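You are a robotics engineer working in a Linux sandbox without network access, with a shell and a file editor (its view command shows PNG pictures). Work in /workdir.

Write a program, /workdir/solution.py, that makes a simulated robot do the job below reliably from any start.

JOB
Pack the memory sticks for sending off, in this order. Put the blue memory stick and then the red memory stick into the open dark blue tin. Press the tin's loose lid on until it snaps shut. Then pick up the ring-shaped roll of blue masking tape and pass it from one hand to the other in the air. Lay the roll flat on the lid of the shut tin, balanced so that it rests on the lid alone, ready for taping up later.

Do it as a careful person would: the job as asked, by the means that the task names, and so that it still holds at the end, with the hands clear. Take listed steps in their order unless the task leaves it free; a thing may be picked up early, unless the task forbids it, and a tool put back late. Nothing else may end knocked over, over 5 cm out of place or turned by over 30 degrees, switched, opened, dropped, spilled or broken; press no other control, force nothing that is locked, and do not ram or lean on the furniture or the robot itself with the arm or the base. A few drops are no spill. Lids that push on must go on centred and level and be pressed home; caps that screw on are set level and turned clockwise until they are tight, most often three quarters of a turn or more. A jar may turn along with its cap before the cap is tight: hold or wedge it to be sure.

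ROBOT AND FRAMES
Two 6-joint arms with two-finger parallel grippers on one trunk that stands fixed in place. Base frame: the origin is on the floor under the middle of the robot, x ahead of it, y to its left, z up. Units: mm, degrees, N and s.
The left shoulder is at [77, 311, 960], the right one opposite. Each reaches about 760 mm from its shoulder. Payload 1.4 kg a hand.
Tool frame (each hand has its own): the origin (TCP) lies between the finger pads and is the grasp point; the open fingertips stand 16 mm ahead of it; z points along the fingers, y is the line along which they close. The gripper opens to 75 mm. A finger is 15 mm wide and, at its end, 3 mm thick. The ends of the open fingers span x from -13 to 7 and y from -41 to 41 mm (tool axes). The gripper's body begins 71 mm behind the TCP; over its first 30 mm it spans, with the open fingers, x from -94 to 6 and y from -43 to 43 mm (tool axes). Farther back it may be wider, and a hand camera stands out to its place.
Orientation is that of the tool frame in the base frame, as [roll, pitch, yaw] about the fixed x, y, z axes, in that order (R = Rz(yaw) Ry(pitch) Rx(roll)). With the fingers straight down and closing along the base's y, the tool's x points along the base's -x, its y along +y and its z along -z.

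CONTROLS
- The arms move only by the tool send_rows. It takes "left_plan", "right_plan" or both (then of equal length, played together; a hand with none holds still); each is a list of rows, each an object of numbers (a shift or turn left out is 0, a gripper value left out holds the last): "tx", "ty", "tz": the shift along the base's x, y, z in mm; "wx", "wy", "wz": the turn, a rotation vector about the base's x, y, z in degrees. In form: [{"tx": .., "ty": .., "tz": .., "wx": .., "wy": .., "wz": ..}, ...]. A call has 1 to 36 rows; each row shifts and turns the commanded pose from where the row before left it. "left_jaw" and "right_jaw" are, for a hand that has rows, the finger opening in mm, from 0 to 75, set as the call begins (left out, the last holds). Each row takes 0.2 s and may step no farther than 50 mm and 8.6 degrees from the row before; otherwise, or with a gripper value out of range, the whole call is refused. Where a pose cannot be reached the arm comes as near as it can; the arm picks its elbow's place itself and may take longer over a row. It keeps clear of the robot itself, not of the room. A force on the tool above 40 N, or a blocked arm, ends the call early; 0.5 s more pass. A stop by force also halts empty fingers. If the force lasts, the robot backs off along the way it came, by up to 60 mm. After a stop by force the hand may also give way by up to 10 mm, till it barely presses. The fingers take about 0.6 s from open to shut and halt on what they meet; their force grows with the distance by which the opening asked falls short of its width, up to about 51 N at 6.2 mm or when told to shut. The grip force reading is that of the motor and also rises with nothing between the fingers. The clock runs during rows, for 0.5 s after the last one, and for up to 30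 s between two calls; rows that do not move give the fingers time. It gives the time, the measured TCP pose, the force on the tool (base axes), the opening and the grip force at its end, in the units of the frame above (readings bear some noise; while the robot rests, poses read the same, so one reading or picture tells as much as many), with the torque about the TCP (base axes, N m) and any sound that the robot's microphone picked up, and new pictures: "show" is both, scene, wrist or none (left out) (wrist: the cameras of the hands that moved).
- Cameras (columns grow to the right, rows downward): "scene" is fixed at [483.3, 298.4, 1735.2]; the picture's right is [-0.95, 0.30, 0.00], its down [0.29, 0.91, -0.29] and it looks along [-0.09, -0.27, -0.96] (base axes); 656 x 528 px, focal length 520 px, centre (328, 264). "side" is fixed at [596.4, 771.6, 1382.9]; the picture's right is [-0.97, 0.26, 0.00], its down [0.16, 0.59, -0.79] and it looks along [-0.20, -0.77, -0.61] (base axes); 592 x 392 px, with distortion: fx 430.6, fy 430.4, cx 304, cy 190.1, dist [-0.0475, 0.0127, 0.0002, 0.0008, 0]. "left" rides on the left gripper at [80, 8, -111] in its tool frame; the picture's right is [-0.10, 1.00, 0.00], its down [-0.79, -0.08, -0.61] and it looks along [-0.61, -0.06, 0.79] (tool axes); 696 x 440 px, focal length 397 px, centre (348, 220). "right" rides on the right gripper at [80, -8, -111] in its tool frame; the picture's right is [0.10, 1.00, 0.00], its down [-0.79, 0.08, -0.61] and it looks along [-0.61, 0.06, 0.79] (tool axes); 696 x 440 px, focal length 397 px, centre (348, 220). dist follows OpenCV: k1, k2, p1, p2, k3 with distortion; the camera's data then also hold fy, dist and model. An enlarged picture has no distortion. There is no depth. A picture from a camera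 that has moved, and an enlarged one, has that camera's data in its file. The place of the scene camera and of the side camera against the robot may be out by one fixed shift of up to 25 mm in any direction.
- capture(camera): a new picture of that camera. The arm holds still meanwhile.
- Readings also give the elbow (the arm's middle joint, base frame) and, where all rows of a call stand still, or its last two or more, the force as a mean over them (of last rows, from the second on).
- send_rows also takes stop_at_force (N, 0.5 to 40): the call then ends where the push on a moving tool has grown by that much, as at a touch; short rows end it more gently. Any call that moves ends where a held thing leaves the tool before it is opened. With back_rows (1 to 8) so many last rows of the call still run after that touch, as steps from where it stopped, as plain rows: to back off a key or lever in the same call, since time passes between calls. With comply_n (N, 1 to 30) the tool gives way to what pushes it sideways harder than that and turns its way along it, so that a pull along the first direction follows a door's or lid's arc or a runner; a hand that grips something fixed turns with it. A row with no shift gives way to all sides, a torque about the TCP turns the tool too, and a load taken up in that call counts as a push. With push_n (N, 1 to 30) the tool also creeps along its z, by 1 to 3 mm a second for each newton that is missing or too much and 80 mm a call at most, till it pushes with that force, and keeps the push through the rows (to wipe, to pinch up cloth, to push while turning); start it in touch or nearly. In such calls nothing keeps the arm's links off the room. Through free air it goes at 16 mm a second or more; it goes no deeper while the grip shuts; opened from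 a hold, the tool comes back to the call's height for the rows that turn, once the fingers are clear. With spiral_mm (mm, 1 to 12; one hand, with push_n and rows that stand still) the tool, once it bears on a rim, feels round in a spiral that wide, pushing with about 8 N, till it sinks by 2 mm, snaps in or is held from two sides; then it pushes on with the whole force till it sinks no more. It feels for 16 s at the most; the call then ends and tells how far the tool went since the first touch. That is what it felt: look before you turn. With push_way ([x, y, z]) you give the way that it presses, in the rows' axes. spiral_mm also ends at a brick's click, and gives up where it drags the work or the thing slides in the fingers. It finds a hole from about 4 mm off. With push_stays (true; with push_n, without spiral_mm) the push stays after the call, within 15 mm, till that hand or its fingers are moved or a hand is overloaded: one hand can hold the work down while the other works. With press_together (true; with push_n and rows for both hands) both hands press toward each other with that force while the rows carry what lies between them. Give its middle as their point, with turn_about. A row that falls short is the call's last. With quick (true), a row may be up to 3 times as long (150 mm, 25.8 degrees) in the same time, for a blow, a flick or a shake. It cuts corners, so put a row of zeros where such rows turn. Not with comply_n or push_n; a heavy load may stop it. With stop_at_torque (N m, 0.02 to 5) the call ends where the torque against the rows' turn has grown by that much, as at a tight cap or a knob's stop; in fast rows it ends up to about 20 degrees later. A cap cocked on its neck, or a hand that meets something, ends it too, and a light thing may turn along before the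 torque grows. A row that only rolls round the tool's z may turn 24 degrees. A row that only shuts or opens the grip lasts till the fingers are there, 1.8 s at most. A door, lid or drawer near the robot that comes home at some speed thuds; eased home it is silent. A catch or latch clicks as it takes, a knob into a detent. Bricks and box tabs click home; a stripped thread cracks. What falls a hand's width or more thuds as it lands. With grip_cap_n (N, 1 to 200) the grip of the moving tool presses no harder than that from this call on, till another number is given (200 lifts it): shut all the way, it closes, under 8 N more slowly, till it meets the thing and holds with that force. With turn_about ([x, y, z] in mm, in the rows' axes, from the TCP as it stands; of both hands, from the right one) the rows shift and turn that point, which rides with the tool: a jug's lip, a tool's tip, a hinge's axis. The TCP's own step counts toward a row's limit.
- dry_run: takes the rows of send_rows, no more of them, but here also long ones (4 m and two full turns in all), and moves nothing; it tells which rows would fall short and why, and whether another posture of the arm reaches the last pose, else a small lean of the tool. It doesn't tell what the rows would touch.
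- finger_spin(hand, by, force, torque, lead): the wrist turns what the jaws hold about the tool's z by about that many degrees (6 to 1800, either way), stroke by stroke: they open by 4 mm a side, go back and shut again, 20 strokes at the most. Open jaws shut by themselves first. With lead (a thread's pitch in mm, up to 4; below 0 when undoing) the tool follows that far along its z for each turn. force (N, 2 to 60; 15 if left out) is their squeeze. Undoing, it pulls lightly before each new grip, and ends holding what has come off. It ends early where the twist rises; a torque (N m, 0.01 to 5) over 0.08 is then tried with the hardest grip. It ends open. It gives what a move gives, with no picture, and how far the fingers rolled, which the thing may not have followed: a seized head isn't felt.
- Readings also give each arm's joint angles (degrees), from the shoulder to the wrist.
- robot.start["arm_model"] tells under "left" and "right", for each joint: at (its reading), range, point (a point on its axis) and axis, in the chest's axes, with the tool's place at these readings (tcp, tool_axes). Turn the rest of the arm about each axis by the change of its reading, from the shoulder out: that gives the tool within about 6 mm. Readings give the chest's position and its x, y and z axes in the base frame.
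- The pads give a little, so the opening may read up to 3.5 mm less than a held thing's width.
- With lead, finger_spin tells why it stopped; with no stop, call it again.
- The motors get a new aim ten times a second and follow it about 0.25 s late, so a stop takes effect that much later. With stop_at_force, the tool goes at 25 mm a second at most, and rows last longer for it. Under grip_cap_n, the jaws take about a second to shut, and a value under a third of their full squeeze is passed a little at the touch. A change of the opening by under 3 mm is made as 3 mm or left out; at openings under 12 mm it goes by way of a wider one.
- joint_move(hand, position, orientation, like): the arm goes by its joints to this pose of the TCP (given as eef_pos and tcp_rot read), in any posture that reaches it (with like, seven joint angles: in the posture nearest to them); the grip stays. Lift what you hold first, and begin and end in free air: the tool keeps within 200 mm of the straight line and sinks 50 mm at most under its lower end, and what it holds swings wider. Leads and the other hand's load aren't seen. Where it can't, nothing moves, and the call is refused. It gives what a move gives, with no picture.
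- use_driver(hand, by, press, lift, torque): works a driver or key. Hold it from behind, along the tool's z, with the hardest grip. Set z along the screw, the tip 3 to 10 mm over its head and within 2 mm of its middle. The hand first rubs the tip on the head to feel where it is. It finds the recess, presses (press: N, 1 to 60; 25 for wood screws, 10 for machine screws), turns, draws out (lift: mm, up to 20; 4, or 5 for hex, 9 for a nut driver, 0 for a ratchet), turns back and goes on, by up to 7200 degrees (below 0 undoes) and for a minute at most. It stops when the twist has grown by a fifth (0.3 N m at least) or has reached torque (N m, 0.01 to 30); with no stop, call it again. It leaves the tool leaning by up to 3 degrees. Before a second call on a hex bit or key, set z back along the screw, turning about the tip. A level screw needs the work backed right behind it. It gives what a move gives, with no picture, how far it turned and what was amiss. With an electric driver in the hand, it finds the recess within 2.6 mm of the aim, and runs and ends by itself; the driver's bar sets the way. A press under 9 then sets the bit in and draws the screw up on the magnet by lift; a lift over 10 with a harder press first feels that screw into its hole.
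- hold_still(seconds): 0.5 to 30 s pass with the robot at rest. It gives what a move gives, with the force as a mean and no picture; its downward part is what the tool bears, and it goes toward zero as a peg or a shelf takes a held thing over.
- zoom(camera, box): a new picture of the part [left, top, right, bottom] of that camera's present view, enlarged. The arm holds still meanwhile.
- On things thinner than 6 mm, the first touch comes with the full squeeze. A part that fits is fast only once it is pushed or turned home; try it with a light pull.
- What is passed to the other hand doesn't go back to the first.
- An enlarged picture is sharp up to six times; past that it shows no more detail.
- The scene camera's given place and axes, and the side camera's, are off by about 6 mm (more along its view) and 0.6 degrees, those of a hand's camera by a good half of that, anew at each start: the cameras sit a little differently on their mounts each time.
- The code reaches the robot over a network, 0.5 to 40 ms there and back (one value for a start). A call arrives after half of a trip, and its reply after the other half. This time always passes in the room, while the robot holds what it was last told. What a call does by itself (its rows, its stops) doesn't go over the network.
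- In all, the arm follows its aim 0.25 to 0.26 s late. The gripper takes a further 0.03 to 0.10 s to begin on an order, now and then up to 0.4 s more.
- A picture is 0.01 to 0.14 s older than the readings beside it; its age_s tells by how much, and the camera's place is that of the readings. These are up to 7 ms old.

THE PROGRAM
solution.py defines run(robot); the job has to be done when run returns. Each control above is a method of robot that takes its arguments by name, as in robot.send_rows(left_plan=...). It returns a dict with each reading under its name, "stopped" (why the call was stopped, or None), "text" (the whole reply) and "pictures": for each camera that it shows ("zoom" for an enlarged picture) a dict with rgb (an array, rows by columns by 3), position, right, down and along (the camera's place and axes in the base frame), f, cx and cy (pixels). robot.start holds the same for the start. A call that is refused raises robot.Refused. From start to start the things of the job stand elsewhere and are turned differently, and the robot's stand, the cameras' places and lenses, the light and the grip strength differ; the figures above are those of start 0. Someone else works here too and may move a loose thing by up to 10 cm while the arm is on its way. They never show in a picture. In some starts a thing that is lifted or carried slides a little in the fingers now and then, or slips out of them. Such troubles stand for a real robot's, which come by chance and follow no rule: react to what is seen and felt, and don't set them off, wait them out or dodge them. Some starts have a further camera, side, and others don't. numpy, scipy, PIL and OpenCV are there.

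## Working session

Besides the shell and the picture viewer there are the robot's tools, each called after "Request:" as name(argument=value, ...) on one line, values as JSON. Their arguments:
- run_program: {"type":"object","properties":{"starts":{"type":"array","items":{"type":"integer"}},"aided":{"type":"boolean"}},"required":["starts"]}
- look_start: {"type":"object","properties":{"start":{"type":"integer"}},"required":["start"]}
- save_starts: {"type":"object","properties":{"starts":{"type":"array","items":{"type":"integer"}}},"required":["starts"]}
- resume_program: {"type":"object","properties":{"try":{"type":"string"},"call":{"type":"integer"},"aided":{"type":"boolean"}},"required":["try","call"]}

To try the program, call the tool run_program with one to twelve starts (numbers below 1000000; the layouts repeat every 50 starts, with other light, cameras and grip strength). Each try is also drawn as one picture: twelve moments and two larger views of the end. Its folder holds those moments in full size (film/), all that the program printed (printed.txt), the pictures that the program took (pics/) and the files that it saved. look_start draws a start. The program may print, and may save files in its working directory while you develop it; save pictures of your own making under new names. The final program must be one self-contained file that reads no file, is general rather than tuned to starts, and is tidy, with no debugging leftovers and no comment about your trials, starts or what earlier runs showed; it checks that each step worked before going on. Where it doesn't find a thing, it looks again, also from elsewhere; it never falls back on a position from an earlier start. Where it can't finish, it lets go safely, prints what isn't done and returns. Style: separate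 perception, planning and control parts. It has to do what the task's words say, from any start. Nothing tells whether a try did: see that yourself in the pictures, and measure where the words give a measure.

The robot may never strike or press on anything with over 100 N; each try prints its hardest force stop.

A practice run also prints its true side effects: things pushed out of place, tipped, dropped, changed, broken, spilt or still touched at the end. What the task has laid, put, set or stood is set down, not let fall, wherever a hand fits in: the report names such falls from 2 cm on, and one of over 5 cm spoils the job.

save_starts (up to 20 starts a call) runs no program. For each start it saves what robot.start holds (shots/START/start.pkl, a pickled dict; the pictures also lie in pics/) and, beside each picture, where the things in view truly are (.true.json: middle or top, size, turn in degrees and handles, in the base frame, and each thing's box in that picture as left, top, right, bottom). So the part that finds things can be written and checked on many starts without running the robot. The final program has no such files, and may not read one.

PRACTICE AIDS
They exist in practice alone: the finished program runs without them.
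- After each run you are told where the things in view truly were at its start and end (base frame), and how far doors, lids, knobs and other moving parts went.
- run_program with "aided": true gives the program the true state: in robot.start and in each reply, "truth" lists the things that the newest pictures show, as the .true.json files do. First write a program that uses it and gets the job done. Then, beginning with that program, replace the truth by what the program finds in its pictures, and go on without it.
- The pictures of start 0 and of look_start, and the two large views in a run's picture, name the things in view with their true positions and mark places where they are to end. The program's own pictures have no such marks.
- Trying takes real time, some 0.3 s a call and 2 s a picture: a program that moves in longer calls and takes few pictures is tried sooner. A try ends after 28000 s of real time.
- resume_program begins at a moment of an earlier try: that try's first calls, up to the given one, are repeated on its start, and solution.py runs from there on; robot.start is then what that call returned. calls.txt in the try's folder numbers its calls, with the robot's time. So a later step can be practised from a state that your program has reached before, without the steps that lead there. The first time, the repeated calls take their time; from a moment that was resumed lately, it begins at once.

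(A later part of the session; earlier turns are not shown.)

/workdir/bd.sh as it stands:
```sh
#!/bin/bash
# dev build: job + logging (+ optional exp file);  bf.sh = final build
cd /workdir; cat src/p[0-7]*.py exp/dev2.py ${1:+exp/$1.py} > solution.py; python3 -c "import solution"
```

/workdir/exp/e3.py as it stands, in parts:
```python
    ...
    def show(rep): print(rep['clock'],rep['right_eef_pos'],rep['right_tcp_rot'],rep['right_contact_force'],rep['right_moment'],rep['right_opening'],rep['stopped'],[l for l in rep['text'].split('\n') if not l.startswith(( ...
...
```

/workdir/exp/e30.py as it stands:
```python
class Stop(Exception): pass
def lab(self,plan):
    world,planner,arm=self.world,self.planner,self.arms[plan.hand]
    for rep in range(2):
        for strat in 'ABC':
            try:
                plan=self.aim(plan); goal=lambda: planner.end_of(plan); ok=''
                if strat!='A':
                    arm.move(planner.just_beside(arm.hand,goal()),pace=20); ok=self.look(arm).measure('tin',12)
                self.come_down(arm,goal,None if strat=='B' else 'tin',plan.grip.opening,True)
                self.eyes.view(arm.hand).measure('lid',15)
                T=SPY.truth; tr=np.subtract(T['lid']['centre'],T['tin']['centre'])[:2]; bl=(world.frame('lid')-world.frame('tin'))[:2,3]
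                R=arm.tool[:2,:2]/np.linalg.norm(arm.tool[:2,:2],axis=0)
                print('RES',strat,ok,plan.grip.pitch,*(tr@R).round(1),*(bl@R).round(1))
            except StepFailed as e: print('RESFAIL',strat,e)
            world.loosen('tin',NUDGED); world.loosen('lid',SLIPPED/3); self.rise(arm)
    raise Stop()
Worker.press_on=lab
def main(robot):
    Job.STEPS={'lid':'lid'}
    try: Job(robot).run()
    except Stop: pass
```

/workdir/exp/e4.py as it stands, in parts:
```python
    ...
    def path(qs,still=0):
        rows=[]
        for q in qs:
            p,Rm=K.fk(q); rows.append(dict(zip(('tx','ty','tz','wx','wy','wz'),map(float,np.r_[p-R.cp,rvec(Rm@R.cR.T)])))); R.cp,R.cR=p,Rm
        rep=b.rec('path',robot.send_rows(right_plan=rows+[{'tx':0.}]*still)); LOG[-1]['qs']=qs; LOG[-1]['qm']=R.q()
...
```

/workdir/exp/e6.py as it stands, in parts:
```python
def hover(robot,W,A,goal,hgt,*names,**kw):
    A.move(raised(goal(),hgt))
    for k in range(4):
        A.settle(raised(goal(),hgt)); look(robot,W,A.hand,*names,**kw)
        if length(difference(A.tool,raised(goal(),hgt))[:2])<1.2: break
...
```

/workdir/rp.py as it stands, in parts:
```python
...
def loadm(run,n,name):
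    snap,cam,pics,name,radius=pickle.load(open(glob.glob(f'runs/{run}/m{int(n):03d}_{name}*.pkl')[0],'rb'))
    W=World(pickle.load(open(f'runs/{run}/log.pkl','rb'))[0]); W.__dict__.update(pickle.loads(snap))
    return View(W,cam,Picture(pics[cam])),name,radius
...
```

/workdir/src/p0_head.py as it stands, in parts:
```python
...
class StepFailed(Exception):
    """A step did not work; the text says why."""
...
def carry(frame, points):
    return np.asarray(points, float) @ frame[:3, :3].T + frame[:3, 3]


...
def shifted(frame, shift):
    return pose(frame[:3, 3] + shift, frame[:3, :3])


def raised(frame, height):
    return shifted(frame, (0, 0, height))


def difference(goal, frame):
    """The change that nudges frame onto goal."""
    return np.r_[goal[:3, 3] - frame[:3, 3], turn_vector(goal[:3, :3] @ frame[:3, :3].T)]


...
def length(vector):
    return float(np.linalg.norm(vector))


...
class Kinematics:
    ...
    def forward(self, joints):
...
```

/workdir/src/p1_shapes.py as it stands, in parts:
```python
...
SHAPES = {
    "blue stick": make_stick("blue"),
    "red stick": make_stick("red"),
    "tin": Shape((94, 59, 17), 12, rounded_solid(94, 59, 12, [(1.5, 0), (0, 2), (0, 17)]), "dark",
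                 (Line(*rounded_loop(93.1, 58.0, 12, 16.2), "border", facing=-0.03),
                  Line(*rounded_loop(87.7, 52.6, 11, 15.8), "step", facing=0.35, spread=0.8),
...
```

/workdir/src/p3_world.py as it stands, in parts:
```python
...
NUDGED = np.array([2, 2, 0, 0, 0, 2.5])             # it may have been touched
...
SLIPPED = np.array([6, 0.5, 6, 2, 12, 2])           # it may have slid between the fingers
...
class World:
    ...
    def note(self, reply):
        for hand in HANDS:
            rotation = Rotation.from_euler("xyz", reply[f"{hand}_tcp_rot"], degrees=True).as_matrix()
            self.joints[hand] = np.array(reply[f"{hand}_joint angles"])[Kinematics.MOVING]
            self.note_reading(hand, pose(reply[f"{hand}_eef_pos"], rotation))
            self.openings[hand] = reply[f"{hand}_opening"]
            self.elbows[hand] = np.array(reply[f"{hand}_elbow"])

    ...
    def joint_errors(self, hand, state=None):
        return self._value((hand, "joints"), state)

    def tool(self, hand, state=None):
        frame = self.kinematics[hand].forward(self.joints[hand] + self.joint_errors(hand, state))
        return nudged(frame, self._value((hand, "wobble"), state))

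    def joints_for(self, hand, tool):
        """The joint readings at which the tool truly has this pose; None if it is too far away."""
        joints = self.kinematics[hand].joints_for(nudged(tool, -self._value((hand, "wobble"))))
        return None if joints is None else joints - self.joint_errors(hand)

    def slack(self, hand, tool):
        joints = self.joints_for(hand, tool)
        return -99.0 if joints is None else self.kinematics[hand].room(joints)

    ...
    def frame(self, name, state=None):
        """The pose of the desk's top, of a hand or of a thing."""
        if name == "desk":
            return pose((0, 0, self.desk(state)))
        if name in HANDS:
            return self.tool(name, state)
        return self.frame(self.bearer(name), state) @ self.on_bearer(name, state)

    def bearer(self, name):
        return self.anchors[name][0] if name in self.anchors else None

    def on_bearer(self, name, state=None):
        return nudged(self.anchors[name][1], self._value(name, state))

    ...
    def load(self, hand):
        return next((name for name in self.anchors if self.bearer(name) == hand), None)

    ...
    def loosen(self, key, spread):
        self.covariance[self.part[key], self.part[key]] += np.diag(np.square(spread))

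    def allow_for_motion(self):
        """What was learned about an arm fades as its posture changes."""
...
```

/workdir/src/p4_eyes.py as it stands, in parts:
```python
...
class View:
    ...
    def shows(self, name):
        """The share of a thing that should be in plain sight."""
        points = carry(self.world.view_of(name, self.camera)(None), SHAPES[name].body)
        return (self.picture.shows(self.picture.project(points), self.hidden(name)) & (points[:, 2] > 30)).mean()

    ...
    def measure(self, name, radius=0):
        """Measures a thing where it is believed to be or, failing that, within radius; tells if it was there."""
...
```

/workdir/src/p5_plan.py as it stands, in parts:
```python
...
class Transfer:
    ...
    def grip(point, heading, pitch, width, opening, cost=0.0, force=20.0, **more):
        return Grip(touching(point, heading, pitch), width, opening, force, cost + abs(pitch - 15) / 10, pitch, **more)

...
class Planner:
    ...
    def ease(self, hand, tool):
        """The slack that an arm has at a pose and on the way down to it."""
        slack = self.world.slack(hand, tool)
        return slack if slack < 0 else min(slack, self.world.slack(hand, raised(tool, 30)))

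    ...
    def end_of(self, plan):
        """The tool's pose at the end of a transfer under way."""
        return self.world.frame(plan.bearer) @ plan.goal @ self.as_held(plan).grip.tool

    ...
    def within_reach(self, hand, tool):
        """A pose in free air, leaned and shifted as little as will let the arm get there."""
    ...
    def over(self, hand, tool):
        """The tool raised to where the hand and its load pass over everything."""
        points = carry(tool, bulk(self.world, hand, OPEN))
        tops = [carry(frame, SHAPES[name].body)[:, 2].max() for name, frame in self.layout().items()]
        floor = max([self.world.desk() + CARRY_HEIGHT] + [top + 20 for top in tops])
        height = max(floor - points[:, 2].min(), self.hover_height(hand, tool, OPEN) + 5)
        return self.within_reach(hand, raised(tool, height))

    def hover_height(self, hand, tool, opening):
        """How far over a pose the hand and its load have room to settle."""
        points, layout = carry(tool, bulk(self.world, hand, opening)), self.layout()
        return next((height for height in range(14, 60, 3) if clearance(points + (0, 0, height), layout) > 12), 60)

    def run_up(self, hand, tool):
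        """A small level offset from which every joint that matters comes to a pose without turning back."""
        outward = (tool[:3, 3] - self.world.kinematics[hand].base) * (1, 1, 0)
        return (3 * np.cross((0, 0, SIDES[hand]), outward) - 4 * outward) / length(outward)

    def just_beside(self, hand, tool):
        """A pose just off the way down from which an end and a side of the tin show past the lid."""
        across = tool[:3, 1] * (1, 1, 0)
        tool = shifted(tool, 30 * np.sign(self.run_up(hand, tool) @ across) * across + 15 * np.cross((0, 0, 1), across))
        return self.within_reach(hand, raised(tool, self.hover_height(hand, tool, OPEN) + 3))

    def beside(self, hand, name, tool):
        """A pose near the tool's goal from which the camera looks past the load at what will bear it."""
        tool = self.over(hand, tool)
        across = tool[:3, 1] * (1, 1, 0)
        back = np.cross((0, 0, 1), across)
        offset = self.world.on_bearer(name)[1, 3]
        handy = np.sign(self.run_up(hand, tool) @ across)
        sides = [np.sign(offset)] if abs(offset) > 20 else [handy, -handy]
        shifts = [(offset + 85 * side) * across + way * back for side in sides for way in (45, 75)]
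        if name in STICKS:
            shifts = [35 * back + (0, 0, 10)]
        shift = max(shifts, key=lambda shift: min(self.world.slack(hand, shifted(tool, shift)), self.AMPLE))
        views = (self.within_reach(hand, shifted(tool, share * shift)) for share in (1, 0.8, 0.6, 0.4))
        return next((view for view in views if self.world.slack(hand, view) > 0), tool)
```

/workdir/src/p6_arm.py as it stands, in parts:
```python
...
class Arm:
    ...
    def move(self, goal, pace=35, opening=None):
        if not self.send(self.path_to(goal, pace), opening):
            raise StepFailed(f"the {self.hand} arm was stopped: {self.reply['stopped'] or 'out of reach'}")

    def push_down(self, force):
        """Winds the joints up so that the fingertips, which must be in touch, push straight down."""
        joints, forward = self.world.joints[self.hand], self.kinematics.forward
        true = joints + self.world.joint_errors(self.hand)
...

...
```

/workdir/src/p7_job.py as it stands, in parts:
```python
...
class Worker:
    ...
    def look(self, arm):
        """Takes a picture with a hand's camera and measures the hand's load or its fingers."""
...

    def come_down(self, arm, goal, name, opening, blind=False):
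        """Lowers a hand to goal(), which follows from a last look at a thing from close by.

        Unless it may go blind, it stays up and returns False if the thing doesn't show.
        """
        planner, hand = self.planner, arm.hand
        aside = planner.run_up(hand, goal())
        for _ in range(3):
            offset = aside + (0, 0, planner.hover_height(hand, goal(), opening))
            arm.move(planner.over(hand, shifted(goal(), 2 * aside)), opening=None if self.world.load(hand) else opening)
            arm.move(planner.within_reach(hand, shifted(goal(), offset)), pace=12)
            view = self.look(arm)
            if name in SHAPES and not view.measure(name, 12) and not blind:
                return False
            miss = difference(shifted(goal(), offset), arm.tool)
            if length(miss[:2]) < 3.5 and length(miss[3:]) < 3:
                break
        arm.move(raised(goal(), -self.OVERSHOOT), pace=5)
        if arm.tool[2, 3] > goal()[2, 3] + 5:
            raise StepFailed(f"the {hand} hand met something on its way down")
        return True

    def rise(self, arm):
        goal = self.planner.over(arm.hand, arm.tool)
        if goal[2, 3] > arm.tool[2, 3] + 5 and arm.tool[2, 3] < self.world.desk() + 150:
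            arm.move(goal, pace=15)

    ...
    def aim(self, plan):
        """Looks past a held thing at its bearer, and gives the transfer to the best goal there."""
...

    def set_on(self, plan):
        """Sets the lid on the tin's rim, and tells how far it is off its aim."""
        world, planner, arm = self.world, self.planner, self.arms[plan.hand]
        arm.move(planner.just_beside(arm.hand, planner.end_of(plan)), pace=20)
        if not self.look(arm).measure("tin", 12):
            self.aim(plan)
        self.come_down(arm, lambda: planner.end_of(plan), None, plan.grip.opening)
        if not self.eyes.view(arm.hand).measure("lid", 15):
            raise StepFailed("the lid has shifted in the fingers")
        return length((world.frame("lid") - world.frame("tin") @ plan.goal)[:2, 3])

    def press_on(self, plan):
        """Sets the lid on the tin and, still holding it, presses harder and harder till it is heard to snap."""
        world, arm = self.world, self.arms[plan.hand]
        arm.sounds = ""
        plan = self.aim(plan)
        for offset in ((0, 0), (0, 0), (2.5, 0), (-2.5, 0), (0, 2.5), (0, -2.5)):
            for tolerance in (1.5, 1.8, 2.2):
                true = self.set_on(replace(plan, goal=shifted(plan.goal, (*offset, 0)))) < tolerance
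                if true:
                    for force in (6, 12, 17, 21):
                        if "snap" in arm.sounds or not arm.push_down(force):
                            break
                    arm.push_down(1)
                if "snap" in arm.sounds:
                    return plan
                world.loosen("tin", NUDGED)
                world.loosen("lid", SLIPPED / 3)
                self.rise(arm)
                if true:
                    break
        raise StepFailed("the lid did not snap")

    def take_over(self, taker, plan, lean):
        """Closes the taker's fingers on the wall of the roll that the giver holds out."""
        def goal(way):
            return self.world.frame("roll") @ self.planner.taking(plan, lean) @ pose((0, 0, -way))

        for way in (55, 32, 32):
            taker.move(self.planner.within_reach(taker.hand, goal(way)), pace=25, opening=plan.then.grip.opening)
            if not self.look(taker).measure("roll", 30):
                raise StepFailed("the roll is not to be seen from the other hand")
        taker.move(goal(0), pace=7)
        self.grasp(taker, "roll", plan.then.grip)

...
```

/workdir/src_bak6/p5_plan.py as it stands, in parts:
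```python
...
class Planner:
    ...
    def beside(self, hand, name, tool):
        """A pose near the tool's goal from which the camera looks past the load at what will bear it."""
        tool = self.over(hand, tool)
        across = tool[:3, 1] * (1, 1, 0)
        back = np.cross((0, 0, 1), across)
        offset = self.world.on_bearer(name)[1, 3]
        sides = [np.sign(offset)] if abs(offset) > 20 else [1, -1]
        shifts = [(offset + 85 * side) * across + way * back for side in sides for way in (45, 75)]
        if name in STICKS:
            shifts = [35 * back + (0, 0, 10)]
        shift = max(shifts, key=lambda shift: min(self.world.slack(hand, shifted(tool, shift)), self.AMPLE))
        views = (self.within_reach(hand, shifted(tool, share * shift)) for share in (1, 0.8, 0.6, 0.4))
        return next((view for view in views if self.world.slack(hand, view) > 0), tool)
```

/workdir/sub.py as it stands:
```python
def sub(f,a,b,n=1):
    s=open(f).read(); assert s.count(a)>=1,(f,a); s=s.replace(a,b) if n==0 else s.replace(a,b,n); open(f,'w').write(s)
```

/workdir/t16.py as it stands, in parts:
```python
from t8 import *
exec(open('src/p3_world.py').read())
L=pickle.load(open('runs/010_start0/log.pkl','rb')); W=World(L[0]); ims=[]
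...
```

View /tmp/m.png

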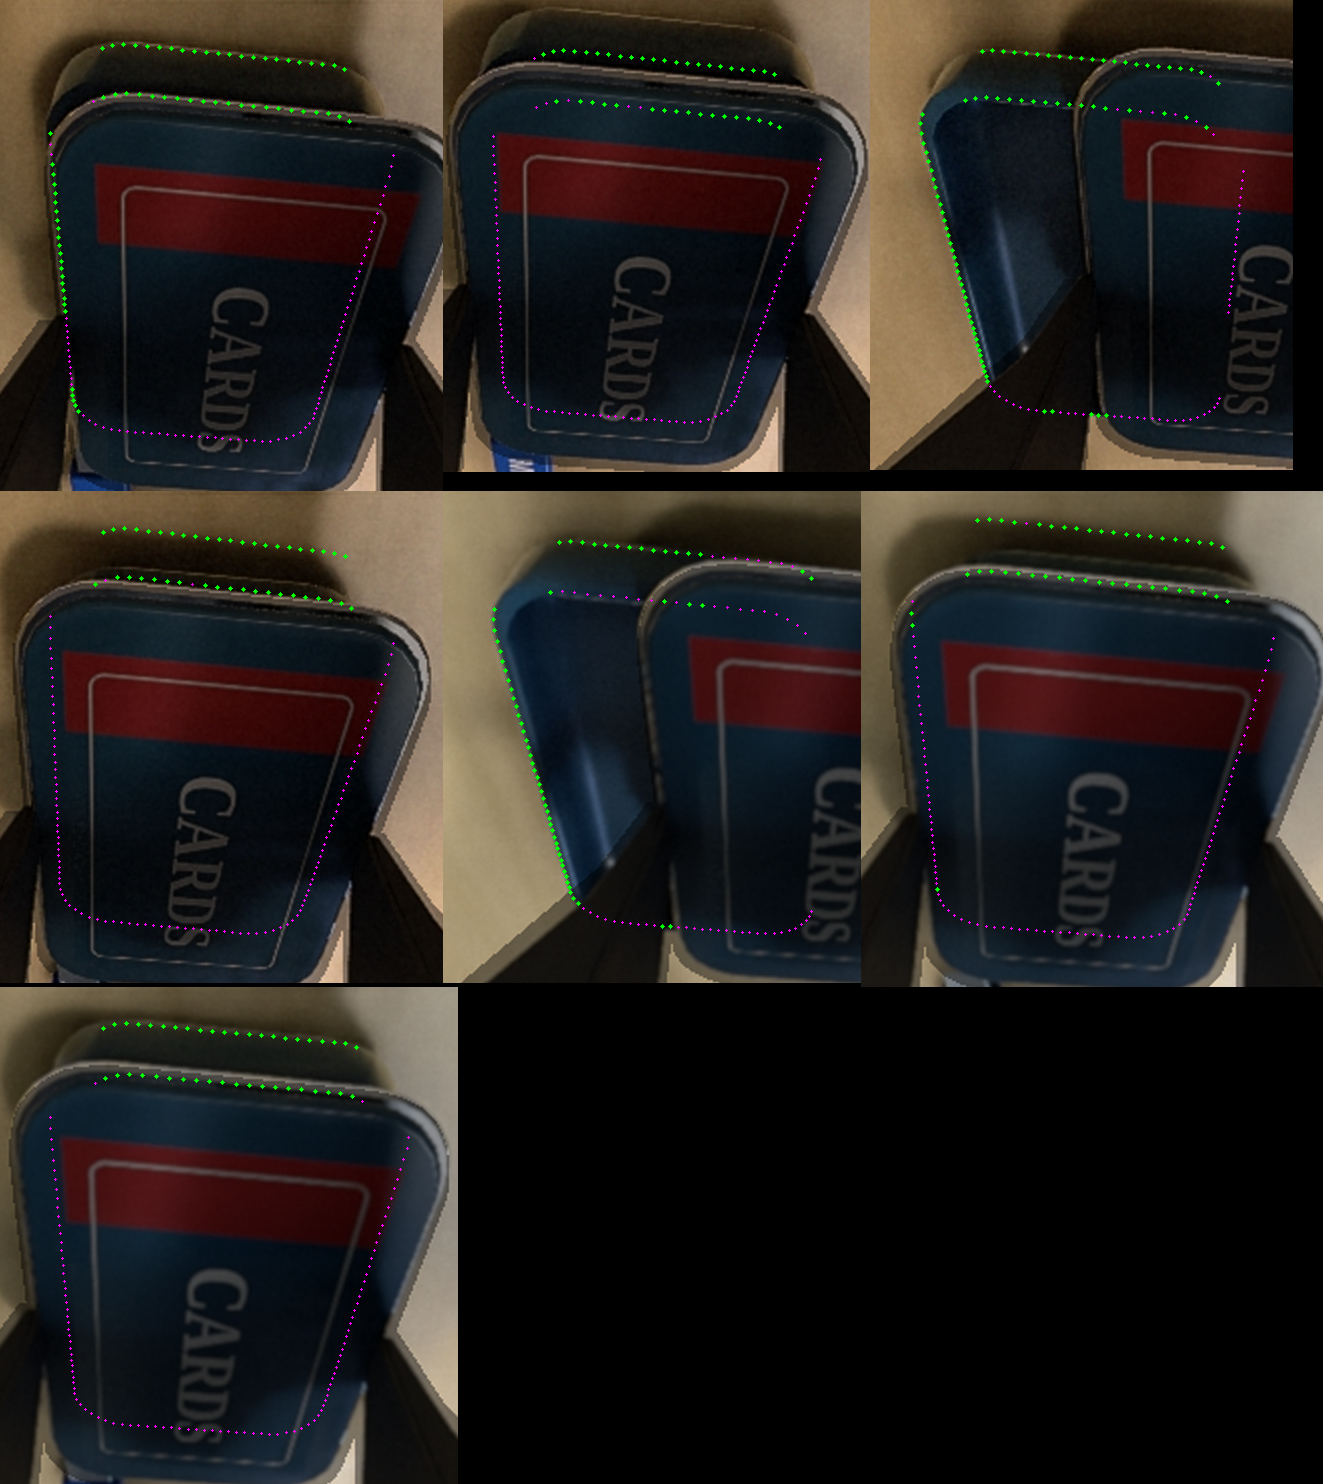

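```bash
cd /workdir && cat > t43.py <<'EOF'
# offline bench of lid aiming: error of believed lid-tin offset at the last hover (tool x,y,z)
from rp import *
import re,os
def truth(L,n):
    T={t['name']:np.array(t['centre']) for t in L[n].get('truth') or []}
    return T['tin lid']-T['tin'] if 'tin lid' in T and 'tin' in T else None
def err(W,L,n,hand='right'):
    k=max(i for i in range(n+1) if 'right_eef_pos' in L[i]); W.note(L[k]); W.allow_for_motion()
    t=truth(L,n)
    if t is None: return np.full(3,np.nan)
    b=carry(W.frame('lid'),(0,0,1.2))-carry(W.frame('tin'),(0,0,8.3)); T=W.tool(hand); x=T[:3,0]*(1,1,0); x/=length(x)
    return (t-b)@np.c_[x,np.cross(x,(0,0,1)),(0,0,1)]
def cases(run):
    lines=open(f'runs/{run}/out.txt').read().split('\n'); cur=[]
    for l in lines:
        m=re.match(r'\s+(\d+) r (lid@right|tin@desk)',l)
        if m: cur.append((int(m[1]),m[2][:3]))
        if l.startswith('RES '):
            tins=[n for n,k in cur if k=='tin']; lids=[n for n,k in cur if k=='lid']; s=l.split()[1]
            yield s,tins[0],tins[1] if s!='A' else None,lids[-2]; cur=[]
if __name__=='__main__':
    R={}
    for r in sorted(glob.glob('runs/025_*')):
        run=os.path.basename(r); L=pickle.load(open(r+'/log.pkl','rb'))
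        for s,far,near,hov in cases(run):
            V,_,rad=loadm(run,far,'tin'); V.measure('tin',rad); e0=err(V.world,L,far); e1=err(V.world,L,hov); out=f'{run[9:]} {s} at far {e0} at hover {e1}'
            R.setdefault('far@far',[]).append(e0); R.setdefault('far@hover',[]).append(e1)
            if near:
                V,_,rad=loadm(run,near,'tin'); V.measure('tin',rad); e2=err(V.world,L,near); e3=err(V.world,L,hov); out+=f' | near {e2} {e3}'
                R.setdefault('near@near',[]).append(e2); R.setdefault('near@hover',[]).append(e3)
            print(out)
    for k,v in R.items(): print(k,np.nanmean(v,0),np.nanstd(v,0))
EOF
timeout 570 python3 t43.py
```

```text
100 A at far [ 1.4 -1.4  0.1] at hover [-167.8   61.9   32.1]
100 B at far [0.5 0.7 0.5] at hover [-0.5 -0.1  1.4] | near [0.1 0.2 0.1] [ 1.8 -1.9  0.5]
100 C at far [ 0.1  0.1 -0. ] at hover [-0.4 -0.7  0.8] | near [-0.1 -0.7 -0.8] [ 1.6 -1.9 -0.1]
100 A at far [ 0.8 -0.7 -0.1] at hover [ 1.  -1.5  0.7]
100 B at far [ 0.2 -0.9 -0.7] at hover [ 0.2 -1.8  0.3] | near [ 0.4 -1.5 -0.9] [ 2.3 -2.8 -0.4]
100 C at far [ 1.  -0.4 -0.2] at hover [ 0.9 -0.6  0.3] | near [ 0.6 -0.9  0. ] [ 2.2 -1.7 -0.3]
113 A at far [-0.2 -0.7  0.1] at hover [-13.5  82.1  31.1]
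113 B at far [-0.4  0.5  0.3] at hover [-1.9 -1.3  0.3] | near [-0.3  0.7  0.9] [-0.3  0.3  0.8]
113 C at far [-0.5 -0.2  0.4] at hover [-1.7 -2.1  0.2] | near [0.9 0.1 0. ] [-0.2 -0.8  0.4]
113 A at far [0.8 1.3 0.6] at hover [-0.5 -0.5  0.5]
113 B at far [0.1 0.5 0.6] at hover [-1.5 -1.4  0.4] | near [0.7 0.  1.5] [-0.1  0.2  1. ]
113 C at far [-0.2  1.3  0.6] at hover [-0.9 -0.4  0.7] | near [0.6 0.9 0.9] [0.3 1.  0.6]
153 A at far [-0.5 -0.8  0.1] at hover [-59.3  64.8  32.1]
153 B at far [ 0.8 -0.7  1.1] at hover [ 1.  -2.6  1.2] | near [ 0.9 -1.6  1.8] [ 1.2 -1.6  1.5]
153 C at far [ 0.9 -0.2  0.8] at hover [ 1.5 -2.6  0.9] | near [ 2.3 -0.8  1.9] [ 1.7 -1.   1. ]
162 A at far [ 0.4 -1.5  0.6] at hover [ 1.2 -0.8 -0.5]
162 B at far [-0.4 -1.9  0.5] at hover [ 1.6 -2.2  0.5] | near [ 0.2 -0.5 -0. ] [ 0.1 -1.1  0.6]
162 C at far [-1.4 -0.7  1.5] at hover [ 1.2 -1.8 -0.2] | near [-0.8 -0.7  0.8] [-0.4 -0.6 -0.2]
162 A at far [-0.7 -1.1  0.8] at hover [ 0.7 -0.8 -0.1]
162 B at far [-0.9 -0.1  0.7] at hover [ 1.  -1.   0.4] | near [-0.6 -0.5  0.5] [ 0.2 -0.4  0.3]
162 C at far [-2.  -0.5  0.7] at hover [ 0.4 -0.8 -0.8] | near [-1.3 -0.4  0.3] [-0.9  0.1 -0.8]
165 A at far [1.3 3.2 1.5] at hover [0.9 2.9 0.7]
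165 B at far [-0.6  1.5  0.5] at hover [-3.1  1.1  0.5] | near [-0.7  1.3  0.5] [ 0.4 -0.5 -0.4]
165 C at far [-0.   1.   0.9] at hover [-0.7  0.6  0.3] | near [0.8 0.4 0.4] [ 2.  -0.7 -0.2]
165 A at far [0.8 2.8 0.8] at hover [-1.2  2.1  0.7]
165 B at far [2.  3.2 1.6] at hover [1.6 1.4 2. ] | near [2.3 2.3 1.9] [3.3 0.  2.4]
165 C at far [3.1 3.5 1.8] at hover [3.3 2.6 2.3] | near [3.3 1.9 1.6] [4.7 0.4 2.2]
68 A at far [ 0.4 -0.6  1.1] at hover [ 3.6 -6.  -1.4]
68 B at far [-0.1  1.  -0.3] at hover [ 0.2 -3.8 -1.6] | near [ 0.   0.6 -0.3] [ 0.9 -1.3 -1.3]
68 C at far [0.2 0.3 0.6] at hover [ 0.5 -4.5 -1.4] | near [ 0.5 -0.   0.5] [ 1.6 -2.  -0.5]
68 A at far [0.1 0.4 0.4] at hover [-0.4 -2.1 -1.1]
68 B at far [0.6 1.1 0.4] at hover [-0.4 -2.2 -1.2] | near [ 0.1  0.6 -0.7] [ 0.6 -0.4 -0.4]
68 C at far [ 0.1  0.9 -0.1] at hover [-0.3 -2.6 -1.3] | near [0.6 0.3 0.7] [ 1.  -1.  -0.7]
75 A at far [0.9 0.2 0.1] at hover [ -92.9 -102.4   32.1]
75 B at far [ 1.5 -0.4  0.1] at hover [ 1.4  2.9 -1. ] | near [ 1.5 -0.8 -0.5] [ 0.4  1.3 -0.5]
75 C at far [ 1.9  0.5 -0.2] at hover [ 2.4  3.8 -1.8] | near [ 2.  -0.2 -0. ] [ 1.4  2.3 -1.1]
75 A at far [0.2 0.9 0.4] at hover [-0.6  3.9 -0.7]
75 B at far [-0.1  0.7 -0.4] at hover [ 0.4  2.8 -1.2] | near [ 1.8 -0.7  0.4] [ 0.7  1.2 -0.3]
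75 C at far [-0.4  0.7  0.1] at hover [ 0.9  2.4 -0.7] | near [ 1.1 -0.3  0.2] [ 0.3  0.8 -0.6]
79 A at far [-0.2 -0.6  0.1] at hover [56.2 62.8 32.1]
79 B at far [-1.1 -0.1 -0.5] at hover [-2.6 -1.6  0.3] | near [ 1.2 -0.8  1.3] [ 0.2 -0.3  0.7]
79 C at far [-1.1  0.6  0.2] at hover [-2.  -2.   1.2] | near [ 1.  -0.2  1.3] [ 0.9 -0.6  1.4]
79 A at far [-0.3  0.7 -0.5] at hover [-2.  -1.2  0.1]
79 B at far [-1.6 -0.5  0.2] at hover [-2.1 -2.9  0.7] | near [ 0.4 -0.7  1.2] [ 0.9 -1.5  1.1]
79 C at far [-0.7  0.   0.7] at hover [-1.3 -1.8  1. ] | near [ 1.3 -0.3  1.6] [ 0.9 -0.8  1.1]
far@far [0.1 0.3 0.4] [1.  1.2 0.6]
far@hover [-6.1  3.2  3.6] [30.6 25.4 10. ]
near@near [ 0.7 -0.1  0.6] [1.  0.9 0.8]
near@hover [ 1.  -0.5  0.3] [1.1 1.1 0.9]
```

```bash
cd /workdir && cat > t44.py <<'EOF'
from t43 import *
def joints(W,L,n):
    ks=[i for i in range(n+1) if 'right_eef_pos' in L[i]]; Q=[]
    for k in ks[-6:]: W.note(L[k]); Q.append(W.joints['right'].copy())
    return np.array(Q)
rows=[]
for r in sorted(glob.glob('runs/025_*')):
    run=os.path.basename(r); L=pickle.load(open(r+'/log.pkl','rb'))
    for s,far,near,hov in cases(run):
        for a in (far,near):
            if not a: continue
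            V,_,rad=loadm(run,a,'tin'); V.measure('tin',rad); W=V.world; e0=err(W,L,a); e1=err(W,L,hov)
            if not np.all(np.abs(e1)<12): continue
            T=W.tool('right'); x=T[:3,0]*(1,1,0); x/=length(x); A=np.c_[x,np.cross(x,(0,0,1)),(0,0,1)]
            K=W.kinematics['right']; q=W.joints['right']+W.joint_errors('right'); p=carry(W.on_bearer('lid'),(0,0,0))
            J=np.array([(carry(K.forward(q+.1*u),p)-carry(K.forward(q),p))/.1 for u in np.eye(6)])@A
            rows.append((run[9:],a==far,e1-e0,J,joints(W,L,a),joints(W,L,hov)))
pickle.dump(rows,open('/tmp/bl.pkl','wb'))
EOF
timeout 570 python3 t44.py; cat > t45.py <<'EOF'
import pickle,numpy as np
from scipy.optimize import least_squares
np.set_printoptions(precision=2,suppress=True,linewidth=170)
rows=pickle.load(open('/tmp/bl.pkl','rb'))
def play(Q,b):
    s=np.zeros(6)
    for d in np.diff(Q,axis=0): s=np.clip(s-d,-b,b)
    return s
def res(b): return np.concatenate([e-(play(Qh,np.abs(b))-play(Qa,np.abs(b)))@J for _,_,e,J,Qa,Qh in rows])
r=least_squares(res,np.full(6,.1)); print('play',r.x,'rms before',np.sqrt(np.mean(res(np.zeros(6)).reshape(-1,3)**2,0)),'after',np.sqrt(np.mean(r.fun.reshape(-1,3)**2,0)))
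for (s,f,e,J,Qa,Qh),x in list(zip(rows,r.fun.reshape(-1,3)))[::3]: print(s,f,e,x,np.diff(Qa,axis=0)[-1],np.diff(Qh,axis=0)[-1])
EOF
python3 t45.py
```

```text
play [ 0.11 -0.    0.04  0.    0.    0.09] rms before [1.16 1.88 0.87] after [1.01 1.33 0.82]
100 True [-0.94 -0.81  0.98] [-1.25 -1.15  1.33] [  4.03 -20.3   35.43 -15.73   1.35   3.54] [ 0.35  2.29 -1.35 -0.72  0.35  0.17]
100 False [ 1.71 -1.18  0.71] [0.37 0.24 0.71] [ -1.98  12.82 -19.94   7.07  -0.22  -1.86] [ 0.19  2.07 -1.22 -0.89  0.05  0.19]
100 False [ 1.95 -1.31  0.58] [0.59 0.08 0.58] [ -2.65  13.06 -20.31   7.54  -0.69  -2.18] [ 0.36  2.22 -0.82 -1.11  0.29  0.17]
113 True [-1.52 -1.83  0.04] [-1.08  0.26  0.41] [ -7.39 -18.23  33.3  -15.67  -2.04  -7.53] [ 0.33  2.38 -1.57 -0.71  0.22  0.14]
113 False [-1.17 -0.91  0.35] [-1.18 -0.9   0.35] [  4.75  11.29 -17.61   6.22   1.36   4.88] [ 0.23  2.04 -1.04 -0.55 -0.03  0.18]
113 False [-0.85  0.19 -0.58] [-0.86  0.21 -0.58] [  5.05  11.02 -18.1    7.1    1.38   5.08] [ 0.23  2.35 -1.25 -0.66 -0.02  0.19]
153 True [ 0.25 -1.9   0.16] [-0.75 -0.05  0.53] [-10.86  -1.99   3.72  -0.68  -3.09 -10.54] [ 0.33  1.7  -0.53 -1.04 -0.11  0.21]
153 False [-0.65 -0.23 -0.92] [-1.07 -0.36 -0.56] [ 6.85  1.14  0.04 -2.01  1.66  6.27] [ 0.31  1.79 -0.59 -1.27 -0.13  0.3 ]
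162 False [-0.2  -0.6   0.64] [-0.2  -0.61  0.64] [  1.24  14.84 -25.36   9.96   0.25   1.17] [ 0.47  2.67 -2.05 -0.36  0.21  0.41]
162 True [ 1.47  0.31 -0.86] [-0.53  0.82 -0.48] [ -2.   -26.48  48.75 -21.83  -0.08  -1.8 ] [ 0.27  2.31 -1.75 -1.14  0.    0.22]
162 True [ 2.44 -0.26 -1.5 ] [ 0.45  0.14 -1.14] [ -2.1  -25.28  46.27 -20.47  -0.21  -1.84] [ 0.36  2.29 -1.33 -1.39  0.02  0.33]
165 True [-2.57 -0.38 -0.08] [-2.83 -0.73  0.28] [  2.8  -22.04  39.6  -17.95   0.45   2.77] [ 0.34  2.12 -1.15 -0.88  0.06  0.21]
165 False [ 1.23 -1.1  -0.67] [-0.29  0.2  -0.67] [ -1.17  13.9  -22.3    8.79  -0.22  -1.59] [ 0.35  2.6  -1.85 -0.81  0.05  0.64]
165 False [ 1.01 -2.3   0.5 ] [-0.47 -0.97  0.5 ] [ -1.32  13.33 -21.42   8.     0.33  -1.56] [ 0.4   2.59 -2.17 -0.31  0.05  0.56]
68 True [ 3.22 -5.35 -2.53] [ 3.02 -5.06 -2.13] [ 15.5  -12.15  20.89  -0.82  11.5   33.3 ] [ 0.51  2.48 -3.73  0.29  0.44  0.24]
68 True [ 0.3  -4.81 -1.96] [ 1.77 -3.09 -1.56] [ -0.9  -29.16  55.39 -27.16  -0.02  -0.76] [ 0.33  2.27 -1.4  -1.42  0.23  0.3 ]
68 True [-1.05 -3.32 -1.64] [ 0.41 -1.58 -1.24] [ -1.11 -28.74  54.2  -25.68  -0.01  -1.08] [ 0.18  3.2  -3.54  0.16 -0.01  0.28]
68 False [ 0.33 -1.31 -1.42] [ 0.34 -1.31 -1.42] [  0.53  15.12 -25.58  10.43   0.1    0.29] [ 0.23  3.38 -3.75  0.17 -0.02  0.23]
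75 True [ 0.56  3.31 -1.64] [-1.31  2.84 -1.3 ] [ -7.03 -20.13  37.63 -15.24   0.54  -7.11] [ 0.32  2.45 -2.23 -1.08  0.02  0.58]
75 True [ 0.51  2.04 -0.79] [-1.34  1.52 -0.45] [ -7.32 -20.2   37.52 -15.3    0.48  -7.3 ] [ 0.37  2.38 -1.56 -0.8   0.01  0.25]
75 False [-0.89  1.02 -0.81] [-0.89  1.01 -0.81] [  5.17  11.79 -19.29   5.97  -0.1    5.58] [ 0.33  1.81 -0.55 -1.59 -0.23  0.23]
79 True [-0.94 -2.66  0.96] [-0.56 -0.96  1.26] [ -8.3  -15.12  24.06 -10.38  -1.61  -8.02] [ 0.21  2.19 -0.6  -1.81 -0.37  0.28]
79 True [-0.46 -2.43  0.51] [-0.1  -0.74  0.8 ] [ -8.4  -14.99  24.02 -10.1   -1.3   -8.07] [ 0.49  2.3  -0.73 -1.49 -0.06  0.39]
79 False [-0.45 -0.45 -0.51] [-0.47 -0.45 -0.51] [  5.69  10.81 -14.22   3.97   1.37   5.78] [ 0.37  2.18 -0.05 -1.92  0.18  0.29]
```

```bash
cd /workdir && cat > /tmp/e4.py <<'EOF'
from sub import sub
s=open('src/p5_plan.py').read(); a=s.index('    def just_beside'); b=s.index('    def beside(')
s=s[:a]+'''    def just_beside(self, hand, tool):
        """A pose near the lid's goal, in much the same posture, from over which half of the tin shows."""
        world, across = self.world, tool[:3, 1] * (1, 1, 0)
        tools = [shifted(tool, side * across + 12 * np.cross((0, 0, 1), across)) for side in (30, -30)]
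        return min((near for near in tools if min(self.ease(hand, near), world.slack(hand, tool)) > self.TIGHT),
                   key=lambda near: length(world.joints_for(hand, near) - world.joints_for(hand, tool)),
                   default=max(tools, key=lambda near: self.ease(hand, near)))

'''+s[b:]
open('src/p5_plan.py','w').write(s)
sub('src/p5_plan.py','''        handy = np.sign(self.run_up(hand, tool) @ across)
        sides = [np.sign(offset)] if abs(offset) > 20 else [handy, -handy]
''','''        sides = [np.sign(offset)] if abs(offset) > 20 else [1, -1]
''')
s=open('src/p7_job.py').read(); a=s.index('    def come_down'); b=s.index('    def rise(')
s=s[:a]+'''    def hover(self, arm, tool, opening):
        """Brings a hand just over a pose, and gives its offset from there.

        It always comes by the same way, so that the play in its joints stays the same.
        """
        planner, hand = self.planner, arm.hand
        aside = planner.run_up(hand, tool)
        offset = aside + (0, 0, planner.hover_height(hand, tool, opening))
        arm.move(planner.over(hand, shifted(tool, 2 * aside)), opening=None if self.world.load(hand) else opening)
        arm.move(planner.within_reach(hand, shifted(tool, offset)), pace=12)
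        return offset

    def come_down(self, arm, goal, name, opening, blind=False):
        """Lowers a hand to goal(), which follows from a last look at a thing from close by.

        Unless it may go blind, it stays up and returns False if the thing doesn't show.
        """
        for _ in range(3):
            offset = self.hover(arm, goal(), opening)
            view = self.look(arm)
            if name in SHAPES and not view.measure(name, 12) and not blind:
                return False
            miss = difference(shifted(goal(), offset), arm.tool)
            if length(miss[:2]) < 3.5 and length(miss[3:]) < 3:
                break
        arm.move(raised(goal(), -self.OVERSHOOT), pace=5)
        if arm.tool[2, 3] > goal()[2, 3] + 5:
            raise StepFailed(f"the {arm.hand} hand met something on its way down")
        return True

'''+s[b:]
a=s.index('    def set_on'); b=s.index('    def take_over(')
s=s[:a]+'''    def set_on(self, plan):
        """Sets the lid on the tin's rim. It hides the tin by then, so the last look is from just beside."""
        planner, arm = self.planner, self.arms[plan.hand]
        self.hover(arm, planner.just_beside(arm.hand, planner.end_of(plan)), plan.grip.opening)
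        if not self.look(arm).measure("tin", 12):
            self.aim(plan)
        self.come_down(arm, lambda: planner.end_of(plan), None, plan.grip.opening)

    def press(self, plan):
        """Sets the lid down till it lies as aimed, and presses harder and harder; tells if it was heard to snap."""
        world, arm = self.world, self.arms[plan.hand]
        for tolerance in (1.5, 1.8, 2.2):
            self.set_on(plan)
            self.eyes.view(arm.hand).measure("lid", 15)
            as_aimed = length((world.frame("lid") - world.frame("tin") @ plan.goal)[:2, 3]) < tolerance
            for force in (6, 12, 17, 21) if as_aimed else ():
                if "snap" in arm.sounds or not arm.push_down(force):
                    break
            arm.push_down(1)
            if "snap" in arm.sounds:
                return True
            world.loosen("tin", NUDGED)
            world.loosen("lid", SLIPPED / 3)
            self.rise(arm)
            if as_aimed:
                break
        return False

    def press_on(self, plan):
        """Presses the lid on, still holding it; where it won't snap, the aim is varied a little."""
        self.arms[plan.hand].sounds = ""
        for offset in ((0, 0), (0, 0), (2, 0), (-2, 0), (0, 2), (0, -2)):
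            plan = self.aim(plan)
            if self.press(replace(plan, goal=shifted(plan.goal, (*offset, 0)))):
                return plan
        raise StepFailed("the lid did not snap")

'''+s[b:]
open('src/p7_job.py','w').write(s)
sub('src/p3_world.py','''        return self.frame(self.bearer(name), state) @ self.on_bearer(name, state)
''','''        if name not in self.anchors:
            raise StepFailed(f"the {name} has been lost track of")
        return self.frame(self.bearer(name), state) @ self.on_bearer(name, state)
''')
sub('exp/e30.py','''        for strat in 'ABC':''','''        for strat in 'BBB':''')
sub('exp/e30.py','''arm.move(planner.just_beside(arm.hand,goal()),pace=20);''','''self.hover(arm,planner.just_beside(arm.hand,goal()),75);''')
EOF
PYTHONPATH=. python3 /tmp/e4.py; ./bd.sh
```

```text
(no output)
```

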